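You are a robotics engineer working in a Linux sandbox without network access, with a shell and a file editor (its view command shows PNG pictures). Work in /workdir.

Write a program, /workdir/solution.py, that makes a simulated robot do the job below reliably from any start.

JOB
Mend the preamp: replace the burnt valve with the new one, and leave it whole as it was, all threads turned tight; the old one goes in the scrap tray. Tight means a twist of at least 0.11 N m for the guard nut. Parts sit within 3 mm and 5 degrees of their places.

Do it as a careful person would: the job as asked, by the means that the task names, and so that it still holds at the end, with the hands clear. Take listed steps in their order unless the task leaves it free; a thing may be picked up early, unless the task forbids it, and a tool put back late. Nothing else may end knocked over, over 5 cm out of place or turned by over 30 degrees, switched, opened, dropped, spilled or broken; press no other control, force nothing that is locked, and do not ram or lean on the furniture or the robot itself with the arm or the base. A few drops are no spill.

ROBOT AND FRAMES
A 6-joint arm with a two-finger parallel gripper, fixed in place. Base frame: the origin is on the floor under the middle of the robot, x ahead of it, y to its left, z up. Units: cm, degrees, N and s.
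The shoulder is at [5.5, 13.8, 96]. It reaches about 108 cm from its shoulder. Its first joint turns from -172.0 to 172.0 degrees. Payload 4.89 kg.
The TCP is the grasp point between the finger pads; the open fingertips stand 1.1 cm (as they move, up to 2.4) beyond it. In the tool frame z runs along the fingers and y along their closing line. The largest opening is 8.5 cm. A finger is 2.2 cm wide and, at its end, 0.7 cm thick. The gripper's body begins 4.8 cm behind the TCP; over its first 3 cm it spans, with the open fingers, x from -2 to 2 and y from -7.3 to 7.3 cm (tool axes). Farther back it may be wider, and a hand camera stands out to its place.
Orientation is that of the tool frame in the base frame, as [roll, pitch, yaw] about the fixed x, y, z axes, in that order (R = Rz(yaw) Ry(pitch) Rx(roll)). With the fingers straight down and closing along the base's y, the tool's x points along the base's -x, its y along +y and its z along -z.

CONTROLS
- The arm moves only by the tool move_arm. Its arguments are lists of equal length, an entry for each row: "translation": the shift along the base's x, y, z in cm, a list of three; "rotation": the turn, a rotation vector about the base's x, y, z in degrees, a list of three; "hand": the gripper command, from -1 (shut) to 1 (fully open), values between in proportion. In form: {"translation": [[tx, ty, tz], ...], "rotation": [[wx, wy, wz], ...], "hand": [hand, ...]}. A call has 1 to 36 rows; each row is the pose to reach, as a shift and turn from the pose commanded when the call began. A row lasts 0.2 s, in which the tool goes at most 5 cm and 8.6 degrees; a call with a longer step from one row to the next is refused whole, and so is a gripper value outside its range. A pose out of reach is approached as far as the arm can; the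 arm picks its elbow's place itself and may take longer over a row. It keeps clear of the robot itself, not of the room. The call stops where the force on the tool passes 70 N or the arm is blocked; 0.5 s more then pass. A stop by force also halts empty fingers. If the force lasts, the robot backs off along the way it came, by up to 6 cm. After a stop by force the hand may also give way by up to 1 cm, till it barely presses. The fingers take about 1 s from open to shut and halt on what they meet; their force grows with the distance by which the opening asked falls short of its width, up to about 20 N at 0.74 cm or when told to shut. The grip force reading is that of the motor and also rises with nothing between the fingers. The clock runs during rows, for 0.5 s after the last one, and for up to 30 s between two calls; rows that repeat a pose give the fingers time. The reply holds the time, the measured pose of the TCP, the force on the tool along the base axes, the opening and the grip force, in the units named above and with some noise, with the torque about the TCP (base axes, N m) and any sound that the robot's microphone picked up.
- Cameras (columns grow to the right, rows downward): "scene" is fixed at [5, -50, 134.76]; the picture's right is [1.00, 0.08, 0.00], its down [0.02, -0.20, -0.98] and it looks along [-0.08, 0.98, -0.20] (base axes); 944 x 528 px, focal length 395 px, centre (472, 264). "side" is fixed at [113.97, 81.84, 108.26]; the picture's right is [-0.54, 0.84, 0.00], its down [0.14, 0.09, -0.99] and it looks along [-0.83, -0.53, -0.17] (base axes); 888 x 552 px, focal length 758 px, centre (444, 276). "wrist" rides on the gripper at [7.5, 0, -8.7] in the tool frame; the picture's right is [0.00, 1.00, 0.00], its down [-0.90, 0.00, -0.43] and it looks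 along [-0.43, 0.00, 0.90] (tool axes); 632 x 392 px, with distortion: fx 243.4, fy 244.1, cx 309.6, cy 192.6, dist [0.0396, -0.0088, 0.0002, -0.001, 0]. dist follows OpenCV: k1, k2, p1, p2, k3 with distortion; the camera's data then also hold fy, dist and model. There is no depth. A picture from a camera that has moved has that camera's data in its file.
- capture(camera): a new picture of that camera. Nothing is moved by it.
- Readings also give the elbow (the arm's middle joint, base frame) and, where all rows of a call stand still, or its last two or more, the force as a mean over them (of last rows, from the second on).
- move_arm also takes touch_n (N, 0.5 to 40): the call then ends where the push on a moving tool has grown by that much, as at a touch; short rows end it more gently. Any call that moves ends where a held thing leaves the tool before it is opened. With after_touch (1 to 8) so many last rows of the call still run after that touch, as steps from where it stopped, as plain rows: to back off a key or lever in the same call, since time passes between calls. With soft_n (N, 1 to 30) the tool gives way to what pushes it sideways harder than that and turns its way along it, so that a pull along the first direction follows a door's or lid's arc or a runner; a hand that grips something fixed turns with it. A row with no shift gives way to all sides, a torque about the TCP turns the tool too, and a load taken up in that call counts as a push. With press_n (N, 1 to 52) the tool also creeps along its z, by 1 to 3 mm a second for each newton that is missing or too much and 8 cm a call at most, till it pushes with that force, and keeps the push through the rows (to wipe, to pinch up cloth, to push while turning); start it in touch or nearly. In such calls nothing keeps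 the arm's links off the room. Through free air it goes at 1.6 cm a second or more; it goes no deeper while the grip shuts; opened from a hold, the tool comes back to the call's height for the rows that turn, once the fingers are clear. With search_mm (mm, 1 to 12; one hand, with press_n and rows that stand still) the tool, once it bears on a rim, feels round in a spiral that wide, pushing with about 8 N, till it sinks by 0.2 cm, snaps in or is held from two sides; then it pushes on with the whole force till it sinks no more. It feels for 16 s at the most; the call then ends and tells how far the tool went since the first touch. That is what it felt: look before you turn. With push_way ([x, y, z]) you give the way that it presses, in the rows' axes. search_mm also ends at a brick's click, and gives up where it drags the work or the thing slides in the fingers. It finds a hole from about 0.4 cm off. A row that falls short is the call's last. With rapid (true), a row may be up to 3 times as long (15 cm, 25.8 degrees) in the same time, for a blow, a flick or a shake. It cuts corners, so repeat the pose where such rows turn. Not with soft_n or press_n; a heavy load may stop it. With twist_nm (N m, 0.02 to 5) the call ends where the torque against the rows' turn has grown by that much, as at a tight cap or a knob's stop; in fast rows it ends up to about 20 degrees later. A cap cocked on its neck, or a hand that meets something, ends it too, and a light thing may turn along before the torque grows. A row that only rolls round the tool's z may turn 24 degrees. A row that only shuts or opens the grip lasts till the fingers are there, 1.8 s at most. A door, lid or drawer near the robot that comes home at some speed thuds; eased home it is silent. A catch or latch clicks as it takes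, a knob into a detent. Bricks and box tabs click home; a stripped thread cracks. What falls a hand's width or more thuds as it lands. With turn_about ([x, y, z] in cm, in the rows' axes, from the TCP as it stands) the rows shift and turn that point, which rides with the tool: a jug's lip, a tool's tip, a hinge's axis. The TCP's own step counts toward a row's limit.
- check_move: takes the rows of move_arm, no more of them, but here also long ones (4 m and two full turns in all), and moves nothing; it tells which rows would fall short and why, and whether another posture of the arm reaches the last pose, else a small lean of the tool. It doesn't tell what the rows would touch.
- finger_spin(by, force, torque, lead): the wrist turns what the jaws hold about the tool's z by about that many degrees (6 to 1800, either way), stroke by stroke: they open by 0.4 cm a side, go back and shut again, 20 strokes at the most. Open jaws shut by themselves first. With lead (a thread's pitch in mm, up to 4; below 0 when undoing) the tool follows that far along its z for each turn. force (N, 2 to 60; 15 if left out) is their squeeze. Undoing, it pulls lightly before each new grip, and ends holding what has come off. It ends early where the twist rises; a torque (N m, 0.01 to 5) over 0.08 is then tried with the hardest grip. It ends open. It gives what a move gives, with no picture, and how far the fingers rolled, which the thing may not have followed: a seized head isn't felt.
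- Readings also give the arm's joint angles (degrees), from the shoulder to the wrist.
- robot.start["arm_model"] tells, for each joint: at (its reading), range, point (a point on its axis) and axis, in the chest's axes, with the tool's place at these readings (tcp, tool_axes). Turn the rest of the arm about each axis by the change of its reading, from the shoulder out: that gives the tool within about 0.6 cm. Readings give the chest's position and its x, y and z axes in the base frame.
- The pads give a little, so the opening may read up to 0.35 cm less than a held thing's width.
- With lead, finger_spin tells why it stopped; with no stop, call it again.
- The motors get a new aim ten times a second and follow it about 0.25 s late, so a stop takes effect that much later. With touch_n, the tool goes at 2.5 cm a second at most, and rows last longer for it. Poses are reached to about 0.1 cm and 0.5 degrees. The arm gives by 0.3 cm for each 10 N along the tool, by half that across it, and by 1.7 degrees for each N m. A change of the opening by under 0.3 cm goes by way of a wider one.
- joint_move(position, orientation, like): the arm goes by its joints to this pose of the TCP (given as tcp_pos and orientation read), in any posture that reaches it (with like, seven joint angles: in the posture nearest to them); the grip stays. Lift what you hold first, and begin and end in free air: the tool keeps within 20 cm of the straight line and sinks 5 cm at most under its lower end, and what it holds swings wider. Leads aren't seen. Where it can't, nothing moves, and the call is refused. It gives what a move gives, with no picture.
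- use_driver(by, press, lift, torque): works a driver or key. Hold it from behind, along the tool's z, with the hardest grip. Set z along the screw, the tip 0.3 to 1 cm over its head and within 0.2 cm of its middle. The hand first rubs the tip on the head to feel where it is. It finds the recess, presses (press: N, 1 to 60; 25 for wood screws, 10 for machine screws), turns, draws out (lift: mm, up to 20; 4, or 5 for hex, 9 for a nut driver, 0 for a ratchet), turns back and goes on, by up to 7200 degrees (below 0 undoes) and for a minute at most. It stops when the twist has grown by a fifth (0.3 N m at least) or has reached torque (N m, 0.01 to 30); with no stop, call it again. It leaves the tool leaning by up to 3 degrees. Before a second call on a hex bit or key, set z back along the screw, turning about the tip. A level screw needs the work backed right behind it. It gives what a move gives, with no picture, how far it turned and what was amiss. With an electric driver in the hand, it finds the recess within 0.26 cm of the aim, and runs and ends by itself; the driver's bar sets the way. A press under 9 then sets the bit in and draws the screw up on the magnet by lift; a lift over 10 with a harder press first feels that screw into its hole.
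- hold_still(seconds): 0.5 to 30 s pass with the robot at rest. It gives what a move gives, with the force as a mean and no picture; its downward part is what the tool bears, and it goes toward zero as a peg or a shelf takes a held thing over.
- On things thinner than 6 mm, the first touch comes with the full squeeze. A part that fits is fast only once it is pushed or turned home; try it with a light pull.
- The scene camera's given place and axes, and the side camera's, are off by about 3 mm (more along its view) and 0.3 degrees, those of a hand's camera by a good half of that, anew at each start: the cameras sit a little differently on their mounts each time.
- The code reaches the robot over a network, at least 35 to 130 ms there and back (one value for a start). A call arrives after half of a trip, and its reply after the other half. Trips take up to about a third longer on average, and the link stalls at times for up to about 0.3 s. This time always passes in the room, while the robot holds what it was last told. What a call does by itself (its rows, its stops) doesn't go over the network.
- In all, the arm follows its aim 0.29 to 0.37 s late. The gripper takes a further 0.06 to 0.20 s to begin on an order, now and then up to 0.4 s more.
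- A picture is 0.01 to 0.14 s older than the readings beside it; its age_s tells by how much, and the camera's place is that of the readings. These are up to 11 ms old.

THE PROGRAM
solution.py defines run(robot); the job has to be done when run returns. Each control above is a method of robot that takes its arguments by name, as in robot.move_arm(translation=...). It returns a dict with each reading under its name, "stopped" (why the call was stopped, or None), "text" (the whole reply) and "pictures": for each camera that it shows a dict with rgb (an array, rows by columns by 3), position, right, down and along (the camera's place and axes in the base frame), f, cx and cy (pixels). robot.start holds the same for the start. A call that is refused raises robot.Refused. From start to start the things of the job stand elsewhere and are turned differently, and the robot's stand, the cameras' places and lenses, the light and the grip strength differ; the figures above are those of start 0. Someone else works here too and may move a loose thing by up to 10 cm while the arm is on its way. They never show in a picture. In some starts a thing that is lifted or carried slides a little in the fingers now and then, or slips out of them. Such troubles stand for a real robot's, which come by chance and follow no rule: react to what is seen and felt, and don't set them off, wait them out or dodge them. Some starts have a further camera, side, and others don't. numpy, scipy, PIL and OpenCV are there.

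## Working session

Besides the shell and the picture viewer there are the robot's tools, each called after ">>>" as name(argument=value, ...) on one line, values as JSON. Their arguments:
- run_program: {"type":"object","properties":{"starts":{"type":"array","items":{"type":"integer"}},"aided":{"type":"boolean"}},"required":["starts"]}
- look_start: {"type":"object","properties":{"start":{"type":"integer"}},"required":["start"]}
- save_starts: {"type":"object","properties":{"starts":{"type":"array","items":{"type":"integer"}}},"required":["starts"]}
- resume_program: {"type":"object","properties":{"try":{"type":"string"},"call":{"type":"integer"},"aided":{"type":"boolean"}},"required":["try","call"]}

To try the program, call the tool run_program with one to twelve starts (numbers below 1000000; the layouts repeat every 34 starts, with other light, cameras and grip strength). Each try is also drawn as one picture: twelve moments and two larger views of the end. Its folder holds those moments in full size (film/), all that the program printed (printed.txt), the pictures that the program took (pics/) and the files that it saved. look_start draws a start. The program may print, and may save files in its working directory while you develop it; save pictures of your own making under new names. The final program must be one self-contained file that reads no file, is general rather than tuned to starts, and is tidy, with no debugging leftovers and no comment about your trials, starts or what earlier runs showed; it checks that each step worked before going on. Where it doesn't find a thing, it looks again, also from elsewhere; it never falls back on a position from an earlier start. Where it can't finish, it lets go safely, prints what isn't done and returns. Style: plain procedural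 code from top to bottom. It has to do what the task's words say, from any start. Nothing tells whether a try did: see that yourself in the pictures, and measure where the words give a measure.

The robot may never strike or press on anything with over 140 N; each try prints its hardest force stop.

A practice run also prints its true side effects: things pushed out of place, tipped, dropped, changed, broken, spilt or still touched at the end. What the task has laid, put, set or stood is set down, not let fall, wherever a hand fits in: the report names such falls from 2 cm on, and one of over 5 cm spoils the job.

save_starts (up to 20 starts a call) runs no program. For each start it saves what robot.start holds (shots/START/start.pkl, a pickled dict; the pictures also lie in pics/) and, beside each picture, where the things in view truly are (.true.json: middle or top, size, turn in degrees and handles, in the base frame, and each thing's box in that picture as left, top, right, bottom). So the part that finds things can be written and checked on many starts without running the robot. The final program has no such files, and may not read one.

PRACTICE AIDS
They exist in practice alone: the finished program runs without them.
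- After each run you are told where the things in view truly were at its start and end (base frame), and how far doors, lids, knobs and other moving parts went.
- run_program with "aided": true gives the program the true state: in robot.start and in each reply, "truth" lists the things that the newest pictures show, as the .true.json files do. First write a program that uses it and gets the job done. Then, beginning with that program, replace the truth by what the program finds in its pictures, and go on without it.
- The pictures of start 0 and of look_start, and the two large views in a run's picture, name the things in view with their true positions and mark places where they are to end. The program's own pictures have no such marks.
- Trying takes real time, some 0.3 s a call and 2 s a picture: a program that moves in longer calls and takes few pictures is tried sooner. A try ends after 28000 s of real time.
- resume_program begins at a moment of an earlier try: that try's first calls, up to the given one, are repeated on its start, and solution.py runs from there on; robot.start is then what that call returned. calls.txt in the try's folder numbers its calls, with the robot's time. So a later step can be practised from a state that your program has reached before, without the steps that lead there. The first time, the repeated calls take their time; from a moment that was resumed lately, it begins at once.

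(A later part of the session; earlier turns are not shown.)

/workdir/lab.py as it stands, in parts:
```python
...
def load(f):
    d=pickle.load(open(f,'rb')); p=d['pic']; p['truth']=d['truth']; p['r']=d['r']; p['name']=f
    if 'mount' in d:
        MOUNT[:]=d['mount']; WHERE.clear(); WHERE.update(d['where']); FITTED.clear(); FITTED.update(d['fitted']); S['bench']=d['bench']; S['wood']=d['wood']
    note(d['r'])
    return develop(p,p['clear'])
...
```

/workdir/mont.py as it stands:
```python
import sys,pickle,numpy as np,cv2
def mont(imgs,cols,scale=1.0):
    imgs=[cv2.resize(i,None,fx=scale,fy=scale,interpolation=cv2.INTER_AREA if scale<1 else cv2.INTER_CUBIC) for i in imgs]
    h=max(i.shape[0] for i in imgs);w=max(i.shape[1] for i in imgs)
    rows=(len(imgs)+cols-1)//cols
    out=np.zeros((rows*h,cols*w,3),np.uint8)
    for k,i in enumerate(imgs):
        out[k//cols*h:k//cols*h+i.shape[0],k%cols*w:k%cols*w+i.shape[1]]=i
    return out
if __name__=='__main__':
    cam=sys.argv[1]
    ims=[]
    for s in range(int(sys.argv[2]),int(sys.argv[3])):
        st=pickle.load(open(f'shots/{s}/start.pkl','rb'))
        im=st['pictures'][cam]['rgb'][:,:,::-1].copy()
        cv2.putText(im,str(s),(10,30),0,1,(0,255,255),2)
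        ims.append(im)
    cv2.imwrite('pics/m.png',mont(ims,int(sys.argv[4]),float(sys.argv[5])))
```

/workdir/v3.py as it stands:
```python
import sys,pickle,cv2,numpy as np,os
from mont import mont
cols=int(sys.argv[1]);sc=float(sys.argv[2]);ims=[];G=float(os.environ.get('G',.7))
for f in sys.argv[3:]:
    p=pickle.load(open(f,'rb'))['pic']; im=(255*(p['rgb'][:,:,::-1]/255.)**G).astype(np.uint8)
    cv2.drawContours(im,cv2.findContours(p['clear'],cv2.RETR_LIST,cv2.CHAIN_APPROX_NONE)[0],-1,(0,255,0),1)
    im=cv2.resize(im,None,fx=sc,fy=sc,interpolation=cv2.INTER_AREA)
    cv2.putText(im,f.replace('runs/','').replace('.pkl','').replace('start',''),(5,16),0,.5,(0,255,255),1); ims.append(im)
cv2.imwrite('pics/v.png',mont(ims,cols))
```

```bash
cd /workdir && awk '/STEP put_on:new/,/STEP put_on:shield/' runs/029_start8/log.txt | cut -c1-230 | head -120
```

```text
  694.2 === STEP put_on:new valve call 174 real 880
  697.7       pic 034_holder 
  697.7         refine holder [ 0.    0.    0.   -0.02] 0.92
  697.7         share pale 0.88 379
  697.7     is_there [pic] holder [83.5  37.41 75.98 48.84] 0.92 -> True
  697.7   inspect holder -> [83.5  37.41 75.98 48.84]
  697.7 locate holder None -> [83.5  37.41 75.98 48.84]
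  697.7 choose_grip new valve -> [0.00 -95.25]
  700.2       pic 035_holder 
  700.2         measure holder [ 0.01 -0.01  0.    0.03] 0.93
  700.2 still_there holder -> True
  708.1 straddle new valve [83.5  37.41 76.58] -95.25 0.00 -> True
  710.0 take_up new valve [83.5  37.41 76.58] 0.00 -> True
  717.5       pic 036_preamp  inhand [-0.02  0.03  2.18] foot [ 0.01 -0.    4.84] tilt 0
  721.2       pic 037_preamp  inhand [-0.04  0.02  2.27] foot [ 0.01 -0.    4.84] tilt 0
  721.2         refine preamp [-0.   -0.01  0.    0.04] 0.86
  721.2         share red 0.98 334
  721.2         share red 0.96 337
  721.2     is_there [pic pic] preamp [ 66.76  40.15  75.98 -95.21] 0.86 -> True
  721.2   inspect preamp -> [ 66.76  40.15  75.98 -95.21]
  721.2 locate preamp -> [ 66.76  40.16  75.98 -95.25]
  721.2 choose_grip new valve -> [0.00 -95.25]
  729.5       pic 038_valve  inhand [0.02 0.02 2.26] foot [ 0.01 -0.    4.84] tilt 0
  729.5     follow_slide [ 0.01 -0.    4.84] [0.01 0.   6.51]
  736.0       * TOUCH snap [66.69, 40.14, 84.93] [-179.9, 0.0, 84.9] F [-3.8, -0.8, 1.0] w 2.06  foot [-0.08 -0.01 -1.66]
  736.0 feel_in -95.25 -> False
  737.6       *  pop [66.72, 40.14, 86.13] [-179.9, 0.0, 84.9] F [-0.1, -0.8, 0.9] w 2.06  foot [-0.05 -0.01 -0.46]
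  743.2       pic 039_preamp  inhand [0.02 0.01 2.23] foot [0.01 0.   6.51] tilt 0
  747.0       pic 040_preamp  inhand [-0.02  0.02  2.19] foot [0.01 0.   6.51] tilt 0
  747.0         refine preamp [0.   0.   0.   0.03] 0.87
  747.0         share red 1.0 336
  747.0         share red 0.97 342
  747.0     is_there [pic pic] preamp [ 66.76  40.16  75.98 -95.22] 0.87 -> True
  747.0   inspect preamp -> [ 66.76  40.16  75.98 -95.22]
  747.0 locate preamp -> [ 66.76  40.16  75.98 -95.25]
  747.0 choose_grip new valve -> [0.00 -95.25]
  755.7       pic 041_valve  inhand [-0.06 -0.01  2.26] foot [0.01 0.   6.51] tilt 0
  755.7     follow_slide [0.01 0.   6.51] [0.01 0.   5.76]
  766.6       * TOUCH  [66.74, 40.16, 85.06] [179.9, 0.0, 84.9] F [-0.7, 0.5, 1.2] w 2.06  foot [-0.01  0.01 -0.78]
  768.6       * TOUCH snap [66.68, 40.16, 84.94] [-180.0, 0.0, 84.9] F [-0.5, 0.5, -0.6] w 2.06  foot [-0.08  0.01 -0.9 ]
  768.6 feel_in -95.25 -> False
  770.3       *  pop [66.69, 40.14, 86.11] [179.9, 0.0, 84.9] F [-0.5, -0.4, -0.4] w 2.06  foot [-0.06 -0.01  0.27]
  774.5       pic 042_holder  inhand [0.03 0.04 2.18] foot [0.01 0.   5.76] tilt 0
  774.5         refine holder [ 0.02 -0.01  0.    0.03] 0.98
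  774.5         share pale 0.92 386
  774.5     is_there [pic] holder [83.51 37.4  75.98 48.87] 0.98 -> True
  774.5   inspect holder -> [83.51 37.4  75.98 48.87]
  774.5 locate holder -> [83.51 37.4  75.98 48.87]
  774.5 choose_grip new valve -> [0.00 -95.10]
  784.9       * TOUCH  [83.65, 37.43, 82.0] [179.9, 0.0, 84.9] F [1.3, 0.7, 0.4] w 2.06  
  788.7 set_down [83.51 37.4  76.58] -95.10 1.10 -> True
  788.7 !!! GiveUp the new valve did not go on
  790.2       pic 043_holder 
  790.2         refine holder [ 0.06 -0.    0.    0.2 ] 0.9
  790.2         share pale 0.88 378
  790.2     is_there [pic] holder [83.57 37.4  75.98 49.07] 0.90 -> True
  790.2   inspect holder -> [83.57 37.4  75.98 49.07]
  790.2 locate holder None -> [83.57 37.4  75.98 49.07]
  790.2 choose_grip new valve -> [0.00 -95.25]
  792.6       pic 044_holder 
  792.6         measure holder [-0.02  0.01  0.    0.02] 0.94
  792.6 still_there holder -> True
  807.0 straddle new valve [83.57 37.4  76.58] -95.25 0.00 -> True
  808.9 take_up new valve [83.57 37.4  76.58] 0.00 -> True
  816.4       pic 045_preamp  inhand [ 0.11 -0.02  2.21] foot [0.1  0.   4.81] tilt 0
  820.1       pic 046_preamp  inhand [ 0.08 -0.02  2.18] foot [0.1  0.   4.81] tilt 0
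  820.1         refine preamp [-0.01 -0.03  0.    0.06] 0.89
  820.1         share red 0.98 334
  820.1         share red 0.96 337
  820.1     is_there [pic pic] preamp [ 66.75  40.13  75.98 -95.18] 0.89 -> True
  820.1   inspect preamp -> [ 66.75  40.13  75.98 -95.18]
  820.1 locate preamp -> [ 66.76  40.16  75.98 -95.25]
  820.1 choose_grip new valve -> [0.00 -95.25]
  828.6       pic 047_valve  inhand [ 0.09 -0.04  2.21] foot [0.1  0.   4.81] tilt 0
  828.6     follow_slide [0.1  0.   4.81] [0.1  0.   5.01]
  835.2       * TOUCH snap [66.7, 40.06, 84.91] [-180.0, -0.1, 84.7] F [-0.8, -0.2, -1.0] w 2.04  foot [-0.05  0.02 -0.18]
  837.2       * TOUCH  [66.7, 40.06, 84.91] [-180.0, 0.0, 84.7] F [-3.6, -0.8, -0.8] w 2.04  foot [-0.05  0.01 -0.18]
  837.2 feel_in -95.25 -> True
  842.3       pic 048_preamp 
  842.3         measure new valve [-0.01  0.06  0.    0.  ] 0.79
  842.3 seen_on_seat new valve -> True
  843.3 === STEP put_on:shield call 254 real 1062
```

```bash
cd /workdir && awk '/STEP take_off:guard/,0' runs/029_start12/log.txt | cut -c1-230 | head -70
```

```text
  527.7 === STEP take_off:guard call 95 real 729
  537.4       pic 022_None 
  537.4 free_place guard [] -> [76.74 21.85 76.  ]
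  539.8       pic 023_preamp 
  543.4       pic 024_preamp 
  543.4         refine preamp [-0.01  0.01  0.    0.07] 0.82
  543.4         share red 0.98 44
  543.4         share red 0.88 59
  543.4     is_there [pic pic] preamp [ 53.73  47.36  76.   -50.27] 0.82 -> True
  543.4   inspect preamp -> [ 53.73  47.36  76.   -50.27]
  543.4 locate preamp -> [ 53.74  47.35  76.   -50.34]
  543.4 choose_grip guard -> [0.00 -50.34]
  558.5 straddle guard [ 53.74  47.35  79.9  -50.34] -50.34 0.00 -> True
  560.3 take_up guard [ 53.74  47.35  79.9  -50.34] 0.00 -> True
  564.3       * stopped in row 6: the held thing left the tool; the commanded pose is now the measured one  [53.74, 47.54, 94.93] [-179.6, -0.2, 129.6] F [0.2, 0.2, 0.1] w 0.02  
  564.3 !!! Lost guard
  568.9       pic 025_preamp 
  568.9         measure guard [-0.31  0.01  0.    1.17] 0.24
  568.9   seen_on_seat guard -> False
  570.7       pic 026_guard 
  570.7         refine guard [ 0.9  -0.69  0.    0.12] 0.21
  570.7         share dark 0.93 529
  570.7       is_there [pic] guard [ 54.64  46.85  76.   -50.22] 0.21 -> False
  570.7     inspect guard -> None
  572.9       pic 027_guard 
  577.1       pic 028_guard 
  582.8       pic 029_guard 
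  591.0       pic 030_guard 
  595.6       pic 031_guard 
  595.6         refine guard [-0.1  -0.46  0.    1.44] 0.5
  595.6         share dark 0.94 529
  595.6       is_there [pic] guard [83.43 67.86 76.   21.3 ] 0.50 -> True
  595.6     inspect guard -> [83.43 67.86 76.   21.3 ]
  595.6   locate guard -> [83.43 67.86 76.   21.3 ]
  595.6 retrieve guard -> None
  597.4 === STEP take_off:shield call 136 real 832
  602.6       pic 032_None 
  602.6 free_place shield [] -> [71.24 23.85 76.  ]
  605.0       pic 033_preamp 
  608.6       pic 034_preamp 
  608.6         refine preamp [ 0.63 -0.73  0.    0.02] 0.32
  608.6         share red 0.08 302
  608.6         share red 0.13 275
  608.6     is_there [pic pic] preamp [ 54.37  46.63  76.   -50.32] 0.32 -> False
  608.6   inspect preamp -> None
  611.9       pic 035_preamp 
  616.3       pic 036_preamp 
  619.9       pic 037_preamp 
  619.9         refine preamp [ 0.03 -0.06  0.    0.09] 0.3
  619.9         share red 0.02 288
  619.9         share red 0.12 276
  619.9     is_there [pic pic] preamp [ 54.35  46.62  76.   309.76] 0.30 -> False
  619.9   inspect preamp -> None
  625.0       pic 038_preamp 
  627.5       pic 039_preamp 
  631.1       pic 040_preamp 
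  631.1         refine preamp [ 0.62 -0.77  0.    0.02] 0.31
  631.1         share red 0.07 301
  631.1         share red 0.13 276
  631.1     is_there [pic pic] preamp [ 54.35  46.6   76.   309.66] 0.31 -> False
  631.1   inspect preamp -> None
  636.4       pic 041_preamp 
  640.0       pic 042_preamp 
  640.0         refine preamp [ 0.24 -0.25  0.    0.08] 0.3
  640.0         share red 0.37 299
  640.0         share red 0.42 274
  640.0     is_there [pic pic] preamp [ 48.85  53.3   76.   309.61] 0.30 -> False
  640.0   inspect preamp -> None
  648.1       pic 043_preamp 
  653.4       pic 044_preamp 
```

```bash
cd /workdir && grep -l "left the tool" runs/*/log.txt runs/*/printed.txt runs/*/calls.txt 2>/dev/null; ls -d runs/* | wc -l; ls -d runs/* | tr '\n' ' '; ls runs/029_start12 | grep -v pkl; python3 v3.py 2 1 runs/029_start12/024_preamp.pkl runs/029_start12/025_preamp.pkl runs/029_start12/026_guard.pkl runs/029_start12/031_guard.pkl
```

```text
runs/029_start12/log.txt
65
runs/002_start1 runs/003_start0 runs/004_start0 runs/005_start0 runs/006_start0 runs/007_start0 runs/008_start0 runs/009_start0 runs/010_start0 runs/011_start0 runs/012_start0 runs/013_start0 runs/014_start0 runs/015_start0 runs/016_start0 runs/017_start0 runs/018_start11 runs/018_start13 runs/018_start16 runs/018_start2 runs/018_start4 runs/018_start7 runs/019_start1 runs/019_start2 runs/019_start3 runs/020_start1 runs/020_start2 runs/020_start3 runs/021_start0 runs/021_start1 runs/021_start12 runs/021_start15 runs/021_start17 runs/021_start3 runs/021_start5 runs/021_start6 runs/021_start8 runs/021_start9 runs/022_start0 runs/022_start10 runs/022_start13 runs/022_start18 runs/023_start1 runs/024_start1 runs/024_start2 runs/025_start1 runs/025_start2 runs/026_start1 runs/026_start10 runs/026_start13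 runs/026_start18 runs/028_start1 runs/028_start10 runs/029_start0 runs/029_start11 runs/029_start12 runs/029_start15 runs/029_start2 runs/029_start3 runs/029_start4 runs/029_start5 runs/029_start6 runs/029_start7 runs/029_start8 runs/029_start9 calls.txt
film
film.png
log.txt
pics
printed.txt
solution.py
state_survey.pk
state_take_off:guard.pk
state_take_off:inner nut.pk
state_take_off:outer nut.pk
state_take_off:shield.pk
```

View /workdir/pics/v.png

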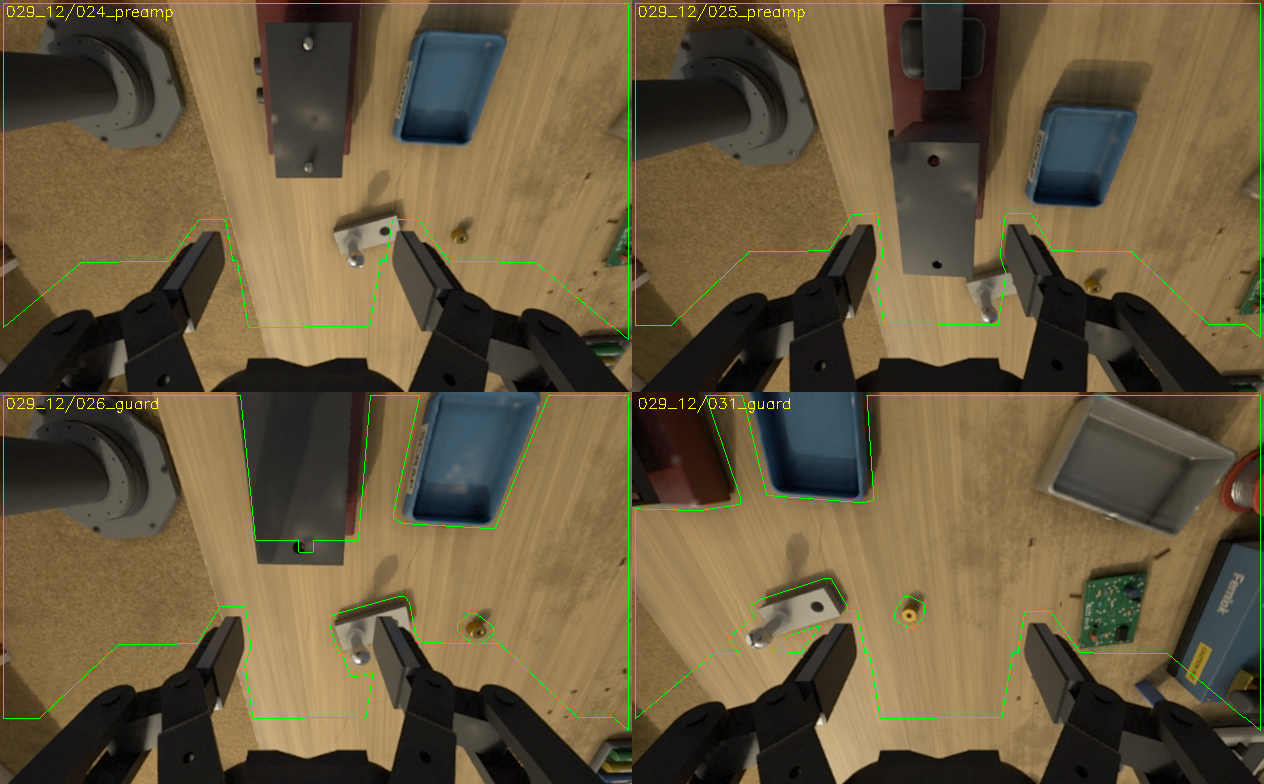

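```bash
cd /workdir && cat runs/029_start12/printed.txt; sed -n '95,112p' runs/029_start12/calls.txt | cut -c1-300; python3 -c "
from lab import *
for f in ['024_preamp','025_preamp']:
    p=load('runs/029_start12/'+f+'.pkl')
    for t in p['truth']: print(f,{k:v for k,v in t.items() if k!='box'})
"; python3 - <<'E'
import glob,re
for f in sorted(glob.glob('/workdir/runs/*/log.txt')):
    s=open(f).read()
    print(f.split('/')[3], len(re.findall('take_up.*True',s)), s.count('left the tool'), s.count('MOVED'), end=' | ')
E
```

```text
Stopped: the preamp was not found. Not done: take off the shield; take off the burnt valve; put on the new valve; put on the shield; put on the guard; put on the inner nut; put on the outer nut.
t 1053.5 real 1422
95 527.7 s move_arm
96 529.8 s move_arm
97 531.5 s move_arm
98 536.1 s move_arm
99 537.4 s move_arm
100 537.5 s capture
101 539.8 s move_arm
102 539.9 s capture
103 543.4 s move_arm
104 543.5 s capture
105 546.6 s move_arm
106 548.3 s move_arm
107 551.0 s move_arm
108 552.1 s move_arm
109 553.2 s move_arm
110 554.2 s move_arm
111 555.3 s move_arm
112 556.4 s move_arm
024_preamp {'name': 'valve preamp', 'centre': [51.2, 49.9, 81.6], 'size': [17.0, 8.8, 11.3], 'yaw': -50.0, 'tilt': 0, 'foot_top_z': [76.0, 87.3]}
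024_preamp {'name': 'valve shield', 'centre': [53.8, 47.4, 82.8], 'size': [2.9, 2.9, 5.8], 'yaw': -50.0, 'tilt': 0, 'foot_top_z': [79.9, 85.7]}
024_preamp {'name': 'valve guard', 'centre': [53.8, 47.4, 83.2], 'size': [9.2, 4.8, 6.6], 'yaw': -50.0, 'tilt': 0, 'foot_top_z': [79.9, 86.5]}
024_preamp {'name': 'new valve', 'centre': [68.7, 37.7, 79.2], 'size': [2.1, 2.1, 5.2], 'yaw': -32.0, 'tilt': 0, 'foot_top_z': [76.6, 81.8]}
024_preamp {'name': 'guard nut', 'centre': [79.3, 46.8, 76.6], 'size': [1.7, 1.7, 1.2], 'yaw': 101.0, 'tilt': 0, 'foot_top_z': [76.0, 77.2]}
024_preamp {'name': 'guard nut', 'centre': [49.7, 68.8, 76.6], 'size': [1.7, 1.7, 1.2], 'yaw': 104.0, 'tilt': 0, 'foot_top_z': [76.0, 77.2]}
024_preamp {'name': 'scrap', 'top': [63.5, 55.8, 76.4], 'size': [8.9, 6.9], 'yaw': -54.0}
024_preamp {'name': 'valve holder', 'centre': [69.9, 39.6, 76.6], 'size': [3.6, 8.0, 1.2], 'yaw': -32.0, 'tilt': 0, 'foot_top_z': [76.0, 77.2]}
024_preamp {'name': 'scrap tray', 'centre': [63.5, 55.8, 77.1], 'size': [9.5, 7.5, 2.2], 'yaw': -54.0, 'tilt': 0, 'foot_top_z': [76.0, 78.2]}
024_preamp {'name': 'tool drawer', 'centre': [66.8, 43.5, 62.3], 'handles': [[52.8, 29.5, 66.0]], 'moves': 'slides', 'axis': [-0.71, -0.71, 0.0], 'now': 0.0, 'shut_open': [0.0, 32.0]}
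024_preamp {'name': 'pliers', 'centre': [63.5, 74.2, 76.8], 'size': [17.3, 4.0, 1.6], 'yaw': -17.0, 'tilt': 1, 'foot_top_z': [75.8, 77.7], 'handles': [[59.9, 76.1, 76.7]]}
024_preamp {'name': 'open pedal shell', 'centre': [84.5, 69.7, 77.8], 'size': [6.6, 12.0, 3.6], 'yaw': -69.0, 'tilt': 0, 'foot_top_z': [76.0, 79.6]}
025_preamp {'name': 'valve preamp', 'centre': [51.2, 49.9, 81.6], 'size': [17.0, 8.8, 11.3], 'yaw': -50.0, 'tilt': 0, 'foot_top_z': [76.0, 87.3]}
025_preamp {'name': 'valve shield', 'centre': [53.8, 47.5, 82.8], 'size': [2.9, 2.9, 5.8], 'yaw': -51.0, 'tilt': 0, 'foot_top_z': [79.9, 85.7]}
025_preamp {'name': 'valve guard', 'centre': [53.7, 47.3, 84.3], 'size': [9.2, 4.8, 6.6], 'yaw': -50.0, 'tilt': 6, 'foot_top_z': [80.8, 87.8]}
025_preamp {'name': 'new valve', 'centre': [68.7, 37.7, 79.2], 'size': [2.1, 2.1, 5.2], 'yaw': -32.0, 'tilt': 0, 'foot_top_z': [76.6, 81.8]}
025_preamp {'name': 'guard nut', 'centre': [79.3, 46.8, 76.6], 'size': [1.7, 1.7, 1.2], 'yaw': 101.0, 'tilt': 0, 'foot_top_z': [76.0, 77.2]}
025_preamp {'name': 'guard nut', 'centre': [49.7, 68.8, 76.6], 'size': [1.7, 1.7, 1.2], 'yaw': 104.0, 'tilt': 0, 'foot_top_z': [76.0, 77.2]}
025_preamp {'name': 'scrap', 'top': [63.5, 55.8, 76.4], 'size': [8.9, 6.9], 'yaw': -54.0}
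025_preamp {'name': 'scrap tray', 'centre': [63.5, 55.8, 77.1], 'size': [9.5, 7.5, 2.2], 'yaw': -54.0, 'tilt': 0, 'foot_top_z': [76.0, 78.2]}
025_preamp {'name': 'valve holder', 'centre': [69.9, 39.6, 76.6], 'size': [3.6, 8.0, 1.2], 'yaw': -32.0, 'tilt': 0, 'foot_top_z': [76.0, 77.2]}
025_preamp {'name': 'pliers', 'centre': [63.5, 74.2, 76.8], 'size': [17.3, 4.0, 1.6], 'yaw': -17.0, 'tilt': 1, 'foot_top_z': [75.8, 77.7], 'handles': [[59.9, 76.1, 76.7]]}
025_preamp {'name': 'tool drawer', 'centre': [66.8, 43.5, 62.3], 'handles': [[52.8, 29.5, 66.0]], 'moves': 'slides', 'axis': [-0.71, -0.71, 0.0], 'now': 0.0, 'shut_open': [0.0, 32.0]}
025_preamp {'name': 'open pedal shell', 'centre': [84.5, 69.7, 77.8], 'size': [6.6, 12.0, 3.6], 'yaw': -69.0, 'tilt': 0, 'foot_top_z': [76.0, 79.6]}
023_start1 0 0 0 | 024_start1 0 0 0 | 024_start2 0 0 0 | 025_start1 2 0 0 | 025_start2 2 0 0 | 026_start1 8 0 0 | 026_start10 0 0 0 | 026_start13 12 0 0 | 026_start18 10 0 0 | 028_start1 10 0 0 | 028_start10 10 0 0 | 029_start0 10 0 0 | 029_start11 10 0 0 | 029_start12 3 1 0 | 029_start15 10 0 0 | 029_start2 10 0 0 | 029_start3 10 0 0 | 029_start4 10 0 0 | 029_start5 10 0 0 | 029_start6 10 0 0 | 029_start7 10 0 0 | 029_start8 11 0 0 | 029_start9 6 0 0 | 
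```

```bash
cd /workdir && python3 sm.py runs/026_* runs/028_* | cut -c1-400; grep -h "refine guard" runs/02[89]*/log.txt | awk '{print $NF}' | sort -n | tr '\n' ' '; echo; grep -h "refine shield" runs/02[89]*/log.txt | awk '{print $NF}' | sort -n | tr '\n' ' '; echo;  grep -h "refine .* nut" runs/02[89]*/log.txt | awk '{print $NF}' | sort -n | tr '\n' ' '; echo; for k in guard shield valve nut; do echo seat $k; grep -h -B1 "seen_on_seat.*$k" runs/02[89]*/log.txt | grep measure | awk '{print $NF}' | sort -n | tr '\n' ' '; echo; done; for k in holder tray preamp; do echo $k;  grep -h "refine $k" runs/02[89]*/log.txt | awk '{print $NF}' | sort -n | uniq -c | awk '{printf "%s:%s ",$2,$1}'; echo; done
```

```text
026_start1  | survey: | unscrew:outer | unscrew:inner | -guard | -shield | scrap:burnt | refit:new | refit:shield <755.4 pop> | refit:guard ?preamp@803.3 ?preamp@811.9 ?preamp@823.3 ?preamp@840.1 !feel_in@997.6 !set_down@1010.6 !set_down@1026.8 !set_down@1066.2 !set_down@1108.3 !set_down@1122.9 <1124.2 thud> <1126.1 thud> END 1127.2
026_start10  | survey: | unscrew:outer END 121.9
026_start13  | survey: | unscrew:outer | unscrew:inner | -guard | -shield | scrap:burnt | refit:new | refit:shield | refit:guard | screw_on:inner !feel_in@1037.0 | screw_on:outer !feel_in@1294.9 END 1525.2
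026_start18  | survey: | unscrew:outer | unscrew:inner | -guard | -shield | scrap:burnt | refit:new | refit:shield | refit:guard | screw_on:inner | screw_on:outer END 1464.2
028_start1  | survey | -outer | -inner | -guard | -shield | -burnt | +new s+0.24 -.09S -.09 | +shield s+0.00 .09 .09 | +guard 1.14 s+0.04 -.01 -.02 | +inner .57 s-0.23 .78 .80 .75 .78 .75 .72 .79 .63 .50 | +outer .80 s+0.00 .82 .75 .47 .47 END 1413.7
028_start10  | survey | -outer | -inner | -guard | -shield | -burnt | +new s+0.00 .13 -.02S | +shield s+0.00 .05 .05 | +guard 1.11 s+0.01 -.00 -.00 | +inner ?preamp@1068.7 .78 s-0.02 .81 .79 .79 .80 .80 .78 .47 .47 | +outer ?preamp@1372.3 ?preamp@1396.7 ?preamp@1419.0 ?preamp@1433.3 [1474.8 GiveUp the preamp was not found] END 1499.4
0.04 0.12 0.21 0.5 0.67 0.71 0.75 0.75 0.76 0.78 0.78 0.78 0.79 0.8 0.81 0.81 0.83 0.83 0.84 0.84 0.85 0.86 0.86 0.86 0.87 0.87 0.88 0.89 0.89 0.89 0.91 
0.7 0.7 0.73 0.77 0.77 0.79 0.79 0.81 0.83 0.83 0.83 0.85 0.85 0.85 0.85 0.85 0.87 0.87 0.88 0.89 0.9 0.92 0.92 0.94 0.94 
0.0 0.04 0.68 0.69 0.71 0.71 0.72 0.73 0.74 0.75 0.75 0.75 0.75 0.76 0.76 0.76 0.77 0.77 0.78 0.78 0.78 0.78 0.79 0.79 0.8 0.81 0.81 0.81 0.82 0.82 0.82 0.82 0.82 0.82 0.82 0.82 0.83 0.83 0.83 0.83 0.84 0.84 0.84 0.84 0.84 0.84 0.84 0.84 0.86 0.86 0.86 0.87 0.88 0.88 0.89 0.92 
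seat guard
0.24 0.61 0.62 0.64 0.7 0.71 0.72 0.72 0.75 0.77 0.78 0.78 0.78 
seat shield
0.82 0.82 0.85 0.88 0.88 0.88 0.91 0.91 0.91 0.94 0.97 1.0 
seat valve
0.42 0.49 0.56 0.56 0.58 0.58 0.58 0.58 0.63 0.67 0.71 0.79 
seat nut
0.64 0.67 0.71 0.71 0.71 0.74 0.74 0.74 0.78 0.78 0.8 0.81 0.81 0.81 0.84 0.84 0.84 0.84 0.84 0.85 0.85 0.87 0.9 
holder
0.9:1 0.91:3 0.92:1 0.94:3 0.95:3 0.96:3 0.97:3 0.98:2 0.99:7 1.0:13 
tray
0.66:2 0.68:1 0.7:1 0.72:1 0.73:1 0.74:1 0.75:1 0.77:1 0.78:1 0.79:1 0.8:2 0.81:4 0.82:3 0.83:2 0.84:4 0.88:1 0.89:1 0.91:1 0.92:1 0.94:4 0.95:1 0.96:3 0.97:2 
preamp
0.04:1 0.05:2 0.1:1 0.12:1 0.16:1 0.21:1 0.29:1 0.3:3 0.31:7 0.32:4 0.33:1 0.34:3 0.35:1 0.56:1 0.57:1 0.59:1 0.6:1 0.61:1 0.62:2 0.64:3 0.66:1 0.67:5 0.68:3 0.69:3 0.7:3 0.72:3 0.73:6 0.74:1 0.75:3 0.76:8 0.77:6 0.78:4 0.79:9 0.8:7 0.81:6 0.82:7 0.83:5 0.84:5 0.85:8 0.86:4 0.87:6 0.88:4 0.89:6 0.9:2 0.91:3 0.92:5 0.93:2 
```

```bash
cd /workdir && awk '/STEP put_on:inner/,0' runs/029_start15/log.txt | cut -c1-200 | grep -v "share\|is_there" | head -90
```

```text
  900.8 === STEP put_on:inner nut call 273 real 1176
  908.0       pic 051_nut 
  908.0         refine inner nut [ 0.01 -0.01  0.   -1.2 ] 0.89
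  908.0   inspect inner nut -> [ 58.88  58.62  75.99 172.5 ]
  908.0 locate inner nut [173.7 353.7] -> [ 58.88  58.62  75.99 172.5 ]
  908.0 choose_grip inner nut -> [0.00 172.50]
  913.3       pic 052_nut 
  913.3         measure inner nut [-0.01  0.11  0.    0.  ] 0.62
  913.3 still_there inner nut -> True
  922.8 straddle inner nut [58.88 58.62 75.99] 172.50 0.00 -> True
  924.7 take_up inner nut [58.88 58.62 75.99] 0.00 -> True
  939.2       pic 053_preamp  inhand [-0.14 -0.03  2.03] foot [0.   0.   2.62] tilt 0
  943.0       pic 054_preamp  inhand [-0.07 -0.05  2.03] foot [0.   0.   2.62] tilt 0
  943.0         refine preamp [-0.01 -0.01  0.   -0.16] 0.67
  943.0   inspect preamp -> [ 80.31  43.67  75.99 -24.77]
  943.0 locate preamp -> [ 80.31  43.68  75.99 -24.62]
  943.0 choose_grip inner nut -> [0.00 23.30]
  958.7       * TOUCH  [76.83, 45.54, 89.91] [179.8, -0.1, -156.6] F [-0.3, -0.5, 0.1] w 1.64  foot [-0.22  0.36  0.8 ]
  959.6     follow_slide [0.   0.   2.62] [0.   0.   2.62]
  968.9       * TOUCH  [76.98, 45.14, 89.89] [-180.0, -0.2, -156.5] F [-0.8, 0.3, -0.3] w 1.64  foot [-0.07 -0.05  0.78]
  974.8       * TOUCH  [77.09, 45.26, 89.88] [179.6, 0.0, -156.5] F [-0.5, 0.0, 0.3] w 1.64  foot [0.04 0.09 0.77]
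  978.6       * TOUCH  [77.06, 45.19, 89.89] [180.0, -0.3, -157.0] F [-0.5, -0.3, 0.8] w 1.64  foot [0.   0.   0.78]
  988.9       * TOUCH  [77.17, 45.18, 89.91] [179.9, 0.2, -156.9] F [-0.3, 0.2, 0.6] w 1.64  foot [0.13 0.   0.8 ]
  995.5       * TOUCH  [77.06, 45.17, 89.91] [179.9, 0.3, -156.9] F [-0.3, 0.3, 0.6] w 1.64  foot [ 0.03 -0.    0.8 ]
 1003.7       * TOUCH  [76.99, 45.22, 89.89] [179.9, 0.3, -156.4] F [-0.3, -0.4, -0.2] w 1.64  foot [-0.04  0.05  0.78]
 1007.5       * TOUCH  [77.09, 45.12, 89.91] [-179.9, -0.4, -156.9] F [0.0, 0.4, 0.2] w 1.64  foot [ 0.03 -0.08  0.8 ]
 1013.4       * TOUCH  [77.05, 45.25, 89.89] [179.8, -0.1, -156.8] F [-0.1, -0.3, 0.3] w 1.64  foot [-0.    0.07  0.78]
 1018.6       * TOUCH  [76.83, 45.15, 89.61] [-179.9, 0.2, -156.9] F [-0.5, -0.9, -1.5] w 1.64  foot [-0.2  -0.03  0.5 ]
 1019.7       * TOUCH  [76.84, 45.18, 89.7] [-179.9, 0.3, -156.8] F [0.2, -0.4, 0.1] w 1.64  foot [-0.19 -0.    0.59]
 1019.7 feel_in 23.30 -> True
 1039.2       *   [76.94, 45.13, 89.58] [-179.8, 0.1, 113.5] F [0.1, 0.7, 0.2] w 2.57 270.0 
 1110.6       *   [76.93, 45.16, 89.37] [179.6, 0.5, -157.0] F [0.8, -0.4, -0.7] w 2.57 900.0 
 1180.2       *   [76.89, 45.12, 89.13] [179.4, -0.1, -157.0] F [0.6, 0.2, 0.0] w 2.57 900.0 
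 1210.7       * the twist at the wrist rose to the torque asked for  [76.93, 45.16, 89.19] [-179.9, 0.2, -168.4] F [0.0, 0.4, 0.1] w 2.57 224.0 
 1213.2 tighten inner nut -> None
 1214.5       pic 055_preamp 
 1214.5         measure inner nut [-0.03 -0.12  0.    0.  ] 0.85
 1214.5 seen_on_seat inner nut -> True
 1215.5 === STEP put_on:outer nut call 381 real 1547
 1221.7       pic 056_nut 
 1221.7         refine outer nut [0.   0.01 0.   1.2 ] 0.82
 1221.7   inspect outer nut -> [ 81.44  20.99  75.99 171.  ]
 1221.7 locate outer nut [169.8 349.8] -> [ 81.44  20.99  75.99 171.  ]
 1221.7 choose_grip outer nut -> [0.00 171.00]
 1226.6       pic 057_nut 
 1226.6         measure outer nut [0.02 0.12 0.   0.  ] 0.81
 1226.6 still_there outer nut -> True
 1235.8 straddle outer nut [81.44 20.99 75.99] 171.00 0.00 -> True
 1237.7 take_up outer nut [81.44 20.99 75.99] 0.00 -> True
 1252.0       pic 058_preamp  inhand [-0.09  0.02  2.08] foot [ 0.   -0.    2.64] tilt 0
 1255.8       pic 059_preamp  inhand [-0.11 -0.02  2.03] foot [ 0.   -0.    2.64] tilt 0
 1255.8         refine preamp [ 0.   -0.01  0.   -0.23] 0.6
 1255.8   inspect preamp -> [ 80.32  43.67  75.99 -24.85]
 1255.8 locate preamp -> [ 80.31  43.68  75.99 -24.62]
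 1255.8 choose_grip outer nut -> [0.00 19.81]
 1271.7       * TOUCH  [83.4, 42.62, 89.92] [179.9, -0.1, -160.0] F [-0.5, 0.5, 0.2] w 1.65  foot [-0.2   0.44  0.79]
 1272.6     follow_slide [ 0.   -0.    2.64] [0.   0.   2.63]
 1282.2       * TOUCH  [83.56, 42.18, 89.91] [179.9, -0.1, -160.0] F [-0.7, 0.5, -0.1] w 1.65  foot [-0.04 -0.    0.79]
 1288.1       * TOUCH  [83.65, 42.16, 89.9] [179.9, -0.1, -160.0] F [0.7, -0.3, 0.9] w 1.65  foot [ 0.05 -0.02  0.78]
 1291.7       * TOUCH  [83.55, 42.36, 89.91] [179.9, -0.1, -160.0] F [0.0, 0.7, 1.3] w 1.65  foot [-0.05  0.18  0.79]
 1296.5       * TOUCH  [83.62, 42.18, 89.92] [179.9, -0.1, -160.5] F [0.2, 0.0, -0.4] w 1.65  foot [ 0.02 -0.    0.8 ]
 1302.3       * TOUCH  [83.61, 42.28, 89.91] [179.9, -0.1, -160.0] F [0.6, -1.2, 0.4] w 1.65  foot [0.01 0.1  0.79]
 1312.9       * TOUCH  [83.48, 42.19, 89.84] [-179.9, 0.3, -160.0] F [0.2, 0.0, 0.3] w 1.65  foot [-0.1   0.01  0.72]
 1323.2       * TOUCH  [83.59, 42.18, 89.92] [179.9, -0.1, -160.0] F [0.6, 0.7, 0.7] w 1.65  foot [-0.01 -0.    0.8 ]
 1326.8       * TOUCH  [83.58, 42.0, 89.91] [-179.8, 0.3, -160.5] F [0.1, 0.0, 0.2] w 1.65  foot [ 0.01 -0.19  0.79]
 1332.6       * TOUCH  [83.6, 42.04, 89.92] [179.9, -0.2, -160.0] F [-0.5, 0.6, 0.6] w 1.65  foot [-0.   -0.14  0.8 ]
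 1338.5       * TOUCH  [83.72, 42.15, 89.89] [179.9, -0.2, -160.0] F [-0.3, 0.6, -0.3] w 1.65  foot [ 0.12 -0.03  0.77]
 1348.7       * TOUCH  [83.48, 42.08, 89.9] [-179.8, 0.3, -160.5] F [0.5, -0.2, 1.0] w 1.65  foot [-0.09 -0.11  0.78]
 1359.0       * TOUCH  [83.72, 42.25, 89.91] [-179.8, 0.3, -160.5] F [0.3, 0.2, -0.3] w 1.65  foot [0.15 0.06 0.79]
 1362.8       * TOUCH  [83.48, 42.19, 89.77] [179.9, -0.2, -160.0] F [-0.7, -0.7, -0.2] w 1.65  foot [-0.12  0.01  0.65]
 1366.9       * TOUCH  [83.6, 42.42, 89.92] [179.9, -0.2, -160.0] F [-0.5, -0.1, 0.0] w 1.65  foot [-0.    0.24  0.8 ]
 1372.8       * TOUCH  [83.53, 42.25, 89.87] [179.9, -0.2, -160.0] F [-0.1, -1.1, -0.7] w 1.65  foot [-0.07  0.07  0.75]
 1380.1       * TOUCH  [83.5, 42.15, 89.71] [-179.9, -0.2, -160.1] F [-2.1, 1.4, -1.7] w 1.65  foot [-0.1  -0.04  0.59]
 1381.3       * TOUCH  [83.56, 42.18, 89.88] [-179.9, -0.2, -160.0] F [-0.9, 0.0, 0.0] w 1.65  foot [-0.04 -0.01  0.76]
 1381.3 feel_in 19.81 -> True
 1400.8       *   [83.55, 42.2, 89.75] [-179.7, 0.2, 110.1] F [0.4, 0.6, 0.1] w 2.59 270.0 
 1468.0       *   [83.54, 42.16, 89.37] [179.3, -0.4, -160.4] F [0.3, 0.2, 0.5] w 2.59 900.0 
 1534.7       *   [83.5, 42.18, 89.25] [179.5, 0.3, -160.0] F [-0.5, 0.1, 0.2] w 2.59 900.0 
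 1566.4       * the twist at the wrist rose to the torque asked for  [83.53, 42.2, 89.17] [180.0, -0.2, -179.3] F [0.0, -0.4, 0.0] w 2.59 249.0 
 1569.1 tighten outer nut -> None
 1570.4       pic 060_preamp 
 1570.4         measure outer nut [ 0.02 -0.13  0.    0.  ] 0.84
 1570.4 seen_on_seat outer nut -> True
 1574.5 END [ 0.08  0.09 -0.16 -0.07 -0.28  0.83] 75.99
```

```bash
cd /workdir && cat > t21.py <<'E'
import glob,re,sys,numpy as np
np.set_printoptions(precision=2,suppress=True)
for f in sorted(sum([glob.glob(a+'/log.txt') for a in sys.argv[1:]],[])):
    s=open(f).read()
    for blk in s.split('=== STEP ')[1:]:
        if not blk.startswith('put_on'): continue
        ih=[np.array(a.split(),float)-np.array(b.split(),float) for a,b in re.findall(r'inhand \[(.*?)\] foot \[(.*?)\]',blk)]
        taps=re.findall(r'TOUCH.*?\] \[(.*?)\] F.*foot \[(.*?)\]',blk)
        if not taps or not ih: continue
        yaw=np.radians(float(taps[-1][0].split(',')[2])+180); X=-np.array([np.cos(yaw),np.sin(yaw)]); Y=np.array([-np.sin(yaw),np.cos(yaw)])
        t=np.array(taps[-2][1].split() if len(taps)>1 else taps[-1][1].split(),float)
        o=np.mean(ih,0)[:2]; tt=np.array([t[:2]@X,t[:2]@Y])
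        print(f.split('/')[1],blk[7:17].ljust(10),'inhand',o,'tap',tt,'sum',o+tt,'n',len(taps))
E
python3 t21.py runs/028* runs/029* | sort -k2,3 -s
```

```text
028_start1 guard call inhand [ 0.08 -0.04] tap [0.06 0.02] sum [ 0.13 -0.03] n 3
028_start10 guard call inhand [0.06 0.01] tap [-0.    0.03] sum [0.05 0.04] n 3
029_start0 guard call inhand [0.11 0.  ] tap [-0.03 -0.01] sum [ 0.09 -0.  ] n 3
029_start11 guard call inhand [-0.01  0.03] tap [-0.02 -0.02] sum [-0.03  0.  ] n 3
029_start15 guard call inhand [0.04 0.  ] tap [0.05 0.01] sum [0.08 0.02] n 3
029_start2 guard call inhand [-0.11 -0.01] tap [ 0.09 -0.06] sum [-0.02 -0.07] n 4
029_start3 guard call inhand [-0.03  0.  ] tap [ 0.01 -0.02] sum [-0.02 -0.02] n 3
029_start4 guard call inhand [0.02 0.01] tap [-0.  -0.1] sum [ 0.02 -0.09] n 3
029_start5 guard call inhand [-0.06  0.  ] tap [-0.01  0.07] sum [-0.07  0.07] n 3
029_start6 guard call inhand [-0.05 -0.04] tap [-0.07  0.01] sum [-0.12 -0.03] n 3
029_start7 guard call inhand [-0.02 -0.05] tap [-0.03  0.03] sum [-0.05 -0.02] n 3
029_start8 guard call inhand [-0.02 -0.01] tap [-0.   -0.01] sum [-0.02 -0.01] n 3
028_start1 inner nut  inhand [-0.04  0.02] tap [0.06 0.05] sum [0.02 0.06] n 10
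028_start10 inner nut  inhand [-0.13  0.03] tap [0.19 0.07] sum [0.06 0.1 ] n 9
029_start0 inner nut  inhand [-0.01 -0.03] tap [0.01 0.08] sum [0.01 0.04] n 3
029_start11 inner nut  inhand [-0.01 -0.01] tap [-0.04 -0.04] sum [-0.05 -0.05] n 3
029_start15 inner nut  inhand [-0.11 -0.04] tap [0.2  0.05] sum [0.09 0.01] n 11
029_start2 inner nut  inhand [0.01 0.02] tap [-0.   -0.06] sum [ 0.01 -0.03] n 4
029_start3 inner nut  inhand [-0.04 -0.02] tap [0.06 0.03] sum [0.03 0.01] n 4
029_start4 inner nut  inhand [-0.1   0.02] tap [ 0.07 -0.  ] sum [-0.03  0.02] n 9
029_start5 inner nut  inhand [-0.02  0.01] tap [-0.01 -0.05] sum [-0.03 -0.04] n 3
029_start6 inner nut  inhand [-0.05 -0.04] tap [-0.   -0.05] sum [-0.05 -0.1 ] n 3
029_start7 inner nut  inhand [ 0.01 -0.03] tap [-0.04  0.  ] sum [-0.03 -0.03] n 4
029_start8 inner nut  inhand [-0.04 -0.02] tap [0.04 0.02] sum [ 0. -0.] n 4
028_start1 new valve  inhand [0.06 0.01] tap [ 0.01 -0.04] sum [ 0.07 -0.03] n 2
028_start10 new valve  inhand [-0.17  0.  ] tap [-0.    0.01] sum [-0.18  0.01] n 2
029_start0 new valve  inhand [0.09 0.01] tap [-0.01  0.01] sum [0.08 0.02] n 2
029_start11 new valve  inhand [-0.02  0.  ] tap [-0.04  0.05] sum [-0.05  0.05] n 2
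029_start15 new valve  inhand [ 0.1  -0.02] tap [-0.02  0.01] sum [ 0.09 -0.01] n 2
029_start2 new valve  inhand [-0.03 -0.  ] tap [-0.02 -0.05] sum [-0.05 -0.05] n 2
029_start3 new valve  inhand [ 0.04 -0.01] tap [-0.03  0.02] sum [0.02 0.01] n 2
029_start4 new valve  inhand [ 0.05 -0.01] tap [-0.04 -0.  ] sum [ 0.02 -0.01] n 2
029_start5 new valve  inhand [-0.12  0.  ] tap [0.01 0.02] sum [-0.11  0.02] n 2
029_start6 new valve  inhand [-0.07 -0.01] tap [ 0.02 -0.01] sum [-0.05 -0.02] n 2
029_start7 new valve  inhand [-0.    0.04] tap [-0.04 -0.  ] sum [-0.04  0.03] n 2
029_start8 new valve  inhand [-0.02  0.  ] tap [ 0.02 -0.05] sum [-0.   -0.05] n 5
028_start1 outer nut  inhand [-0.08  0.01] tap [0.09 0.03] sum [0.   0.04] n 5
029_start0 outer nut  inhand [-0.07 -0.02] tap [0.05 0.04] sum [-0.02  0.02] n 3
029_start11 outer nut  inhand [0.05 0.  ] tap [-0.09 -0.03] sum [-0.03 -0.03] n 4
029_start15 outer nut  inhand [-0.1  0. ] tap [ 0.11 -0.  ] sum [ 0.01 -0.  ] n 18
029_start2 outer nut  inhand [ 0.03 -0.04] tap [ 0.05 -0.1 ] sum [ 0.08 -0.14] n 4
029_start3 outer nut  inhand [-0.05 -0.03] tap [0.12 0.02] sum [ 0.07 -0.01] n 4
029_start4 outer nut  inhand [-0.08  0.01] tap [ 0.13 -0.01] sum [ 0.06 -0.01] n 3
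029_start5 outer nut  inhand [ 0.   -0.01] tap [-0.02 -0.06] sum [-0.02 -0.07] n 3
029_start6 outer nut  inhand [-0.01 -0.  ] tap [-0.01 -0.08] sum [-0.02 -0.09] n 3
029_start7 outer nut  inhand [-0.02 -0.03] tap [ 0.02 -0.04] sum [ 0.   -0.07] n 3
029_start8 outer nut  inhand [-0.04 -0.01] tap [0.15 0.01] sum [0.1  0.01] n 9
028_start1 shield cal inhand [ 0.13 -0.01] tap [ 0.04 -0.  ] sum [ 0.16 -0.01] n 2
028_start10 shield cal inhand [0.09 0.  ] tap [-0.04  0.  ] sum [0.05 0.01] n 2
029_start0 shield cal inhand [0.11 0.03] tap [0.04 0.01] sum [0.15 0.04] n 2
029_start11 shield cal inhand [ 0.08 -0.03] tap [ 0.01 -0.02] sum [ 0.08 -0.05] n 2
029_start15 shield cal inhand [0.14 0.  ] tap [ 0.04 -0.03] sum [ 0.18 -0.03] n 2
029_start2 shield cal inhand [-0.03 -0.05] tap [0.02 0.02] sum [-0.   -0.03] n 2
029_start3 shield cal inhand [ 0.06 -0.01] tap [-0.08  0.  ] sum [-0.02 -0.01] n 2
029_start4 shield cal inhand [-0.01 -0.01] tap [ 0.   -0.04] sum [-0.01 -0.04] n 2
029_start5 shield cal inhand [-0.03  0.01] tap [0.01 0.02] sum [-0.02  0.03] n 2
029_start6 shield cal inhand [-0.05  0.01] tap [-0.02  0.  ] sum [-0.08  0.01] n 2
029_start7 shield cal inhand [-0.03  0.02] tap [-0.02  0.06] sum [-0.06  0.08] n 2
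029_start8 shield cal inhand [ 0.05 -0.  ] tap [-0.03 -0.01] sum [ 0.02 -0.01] n 2
```

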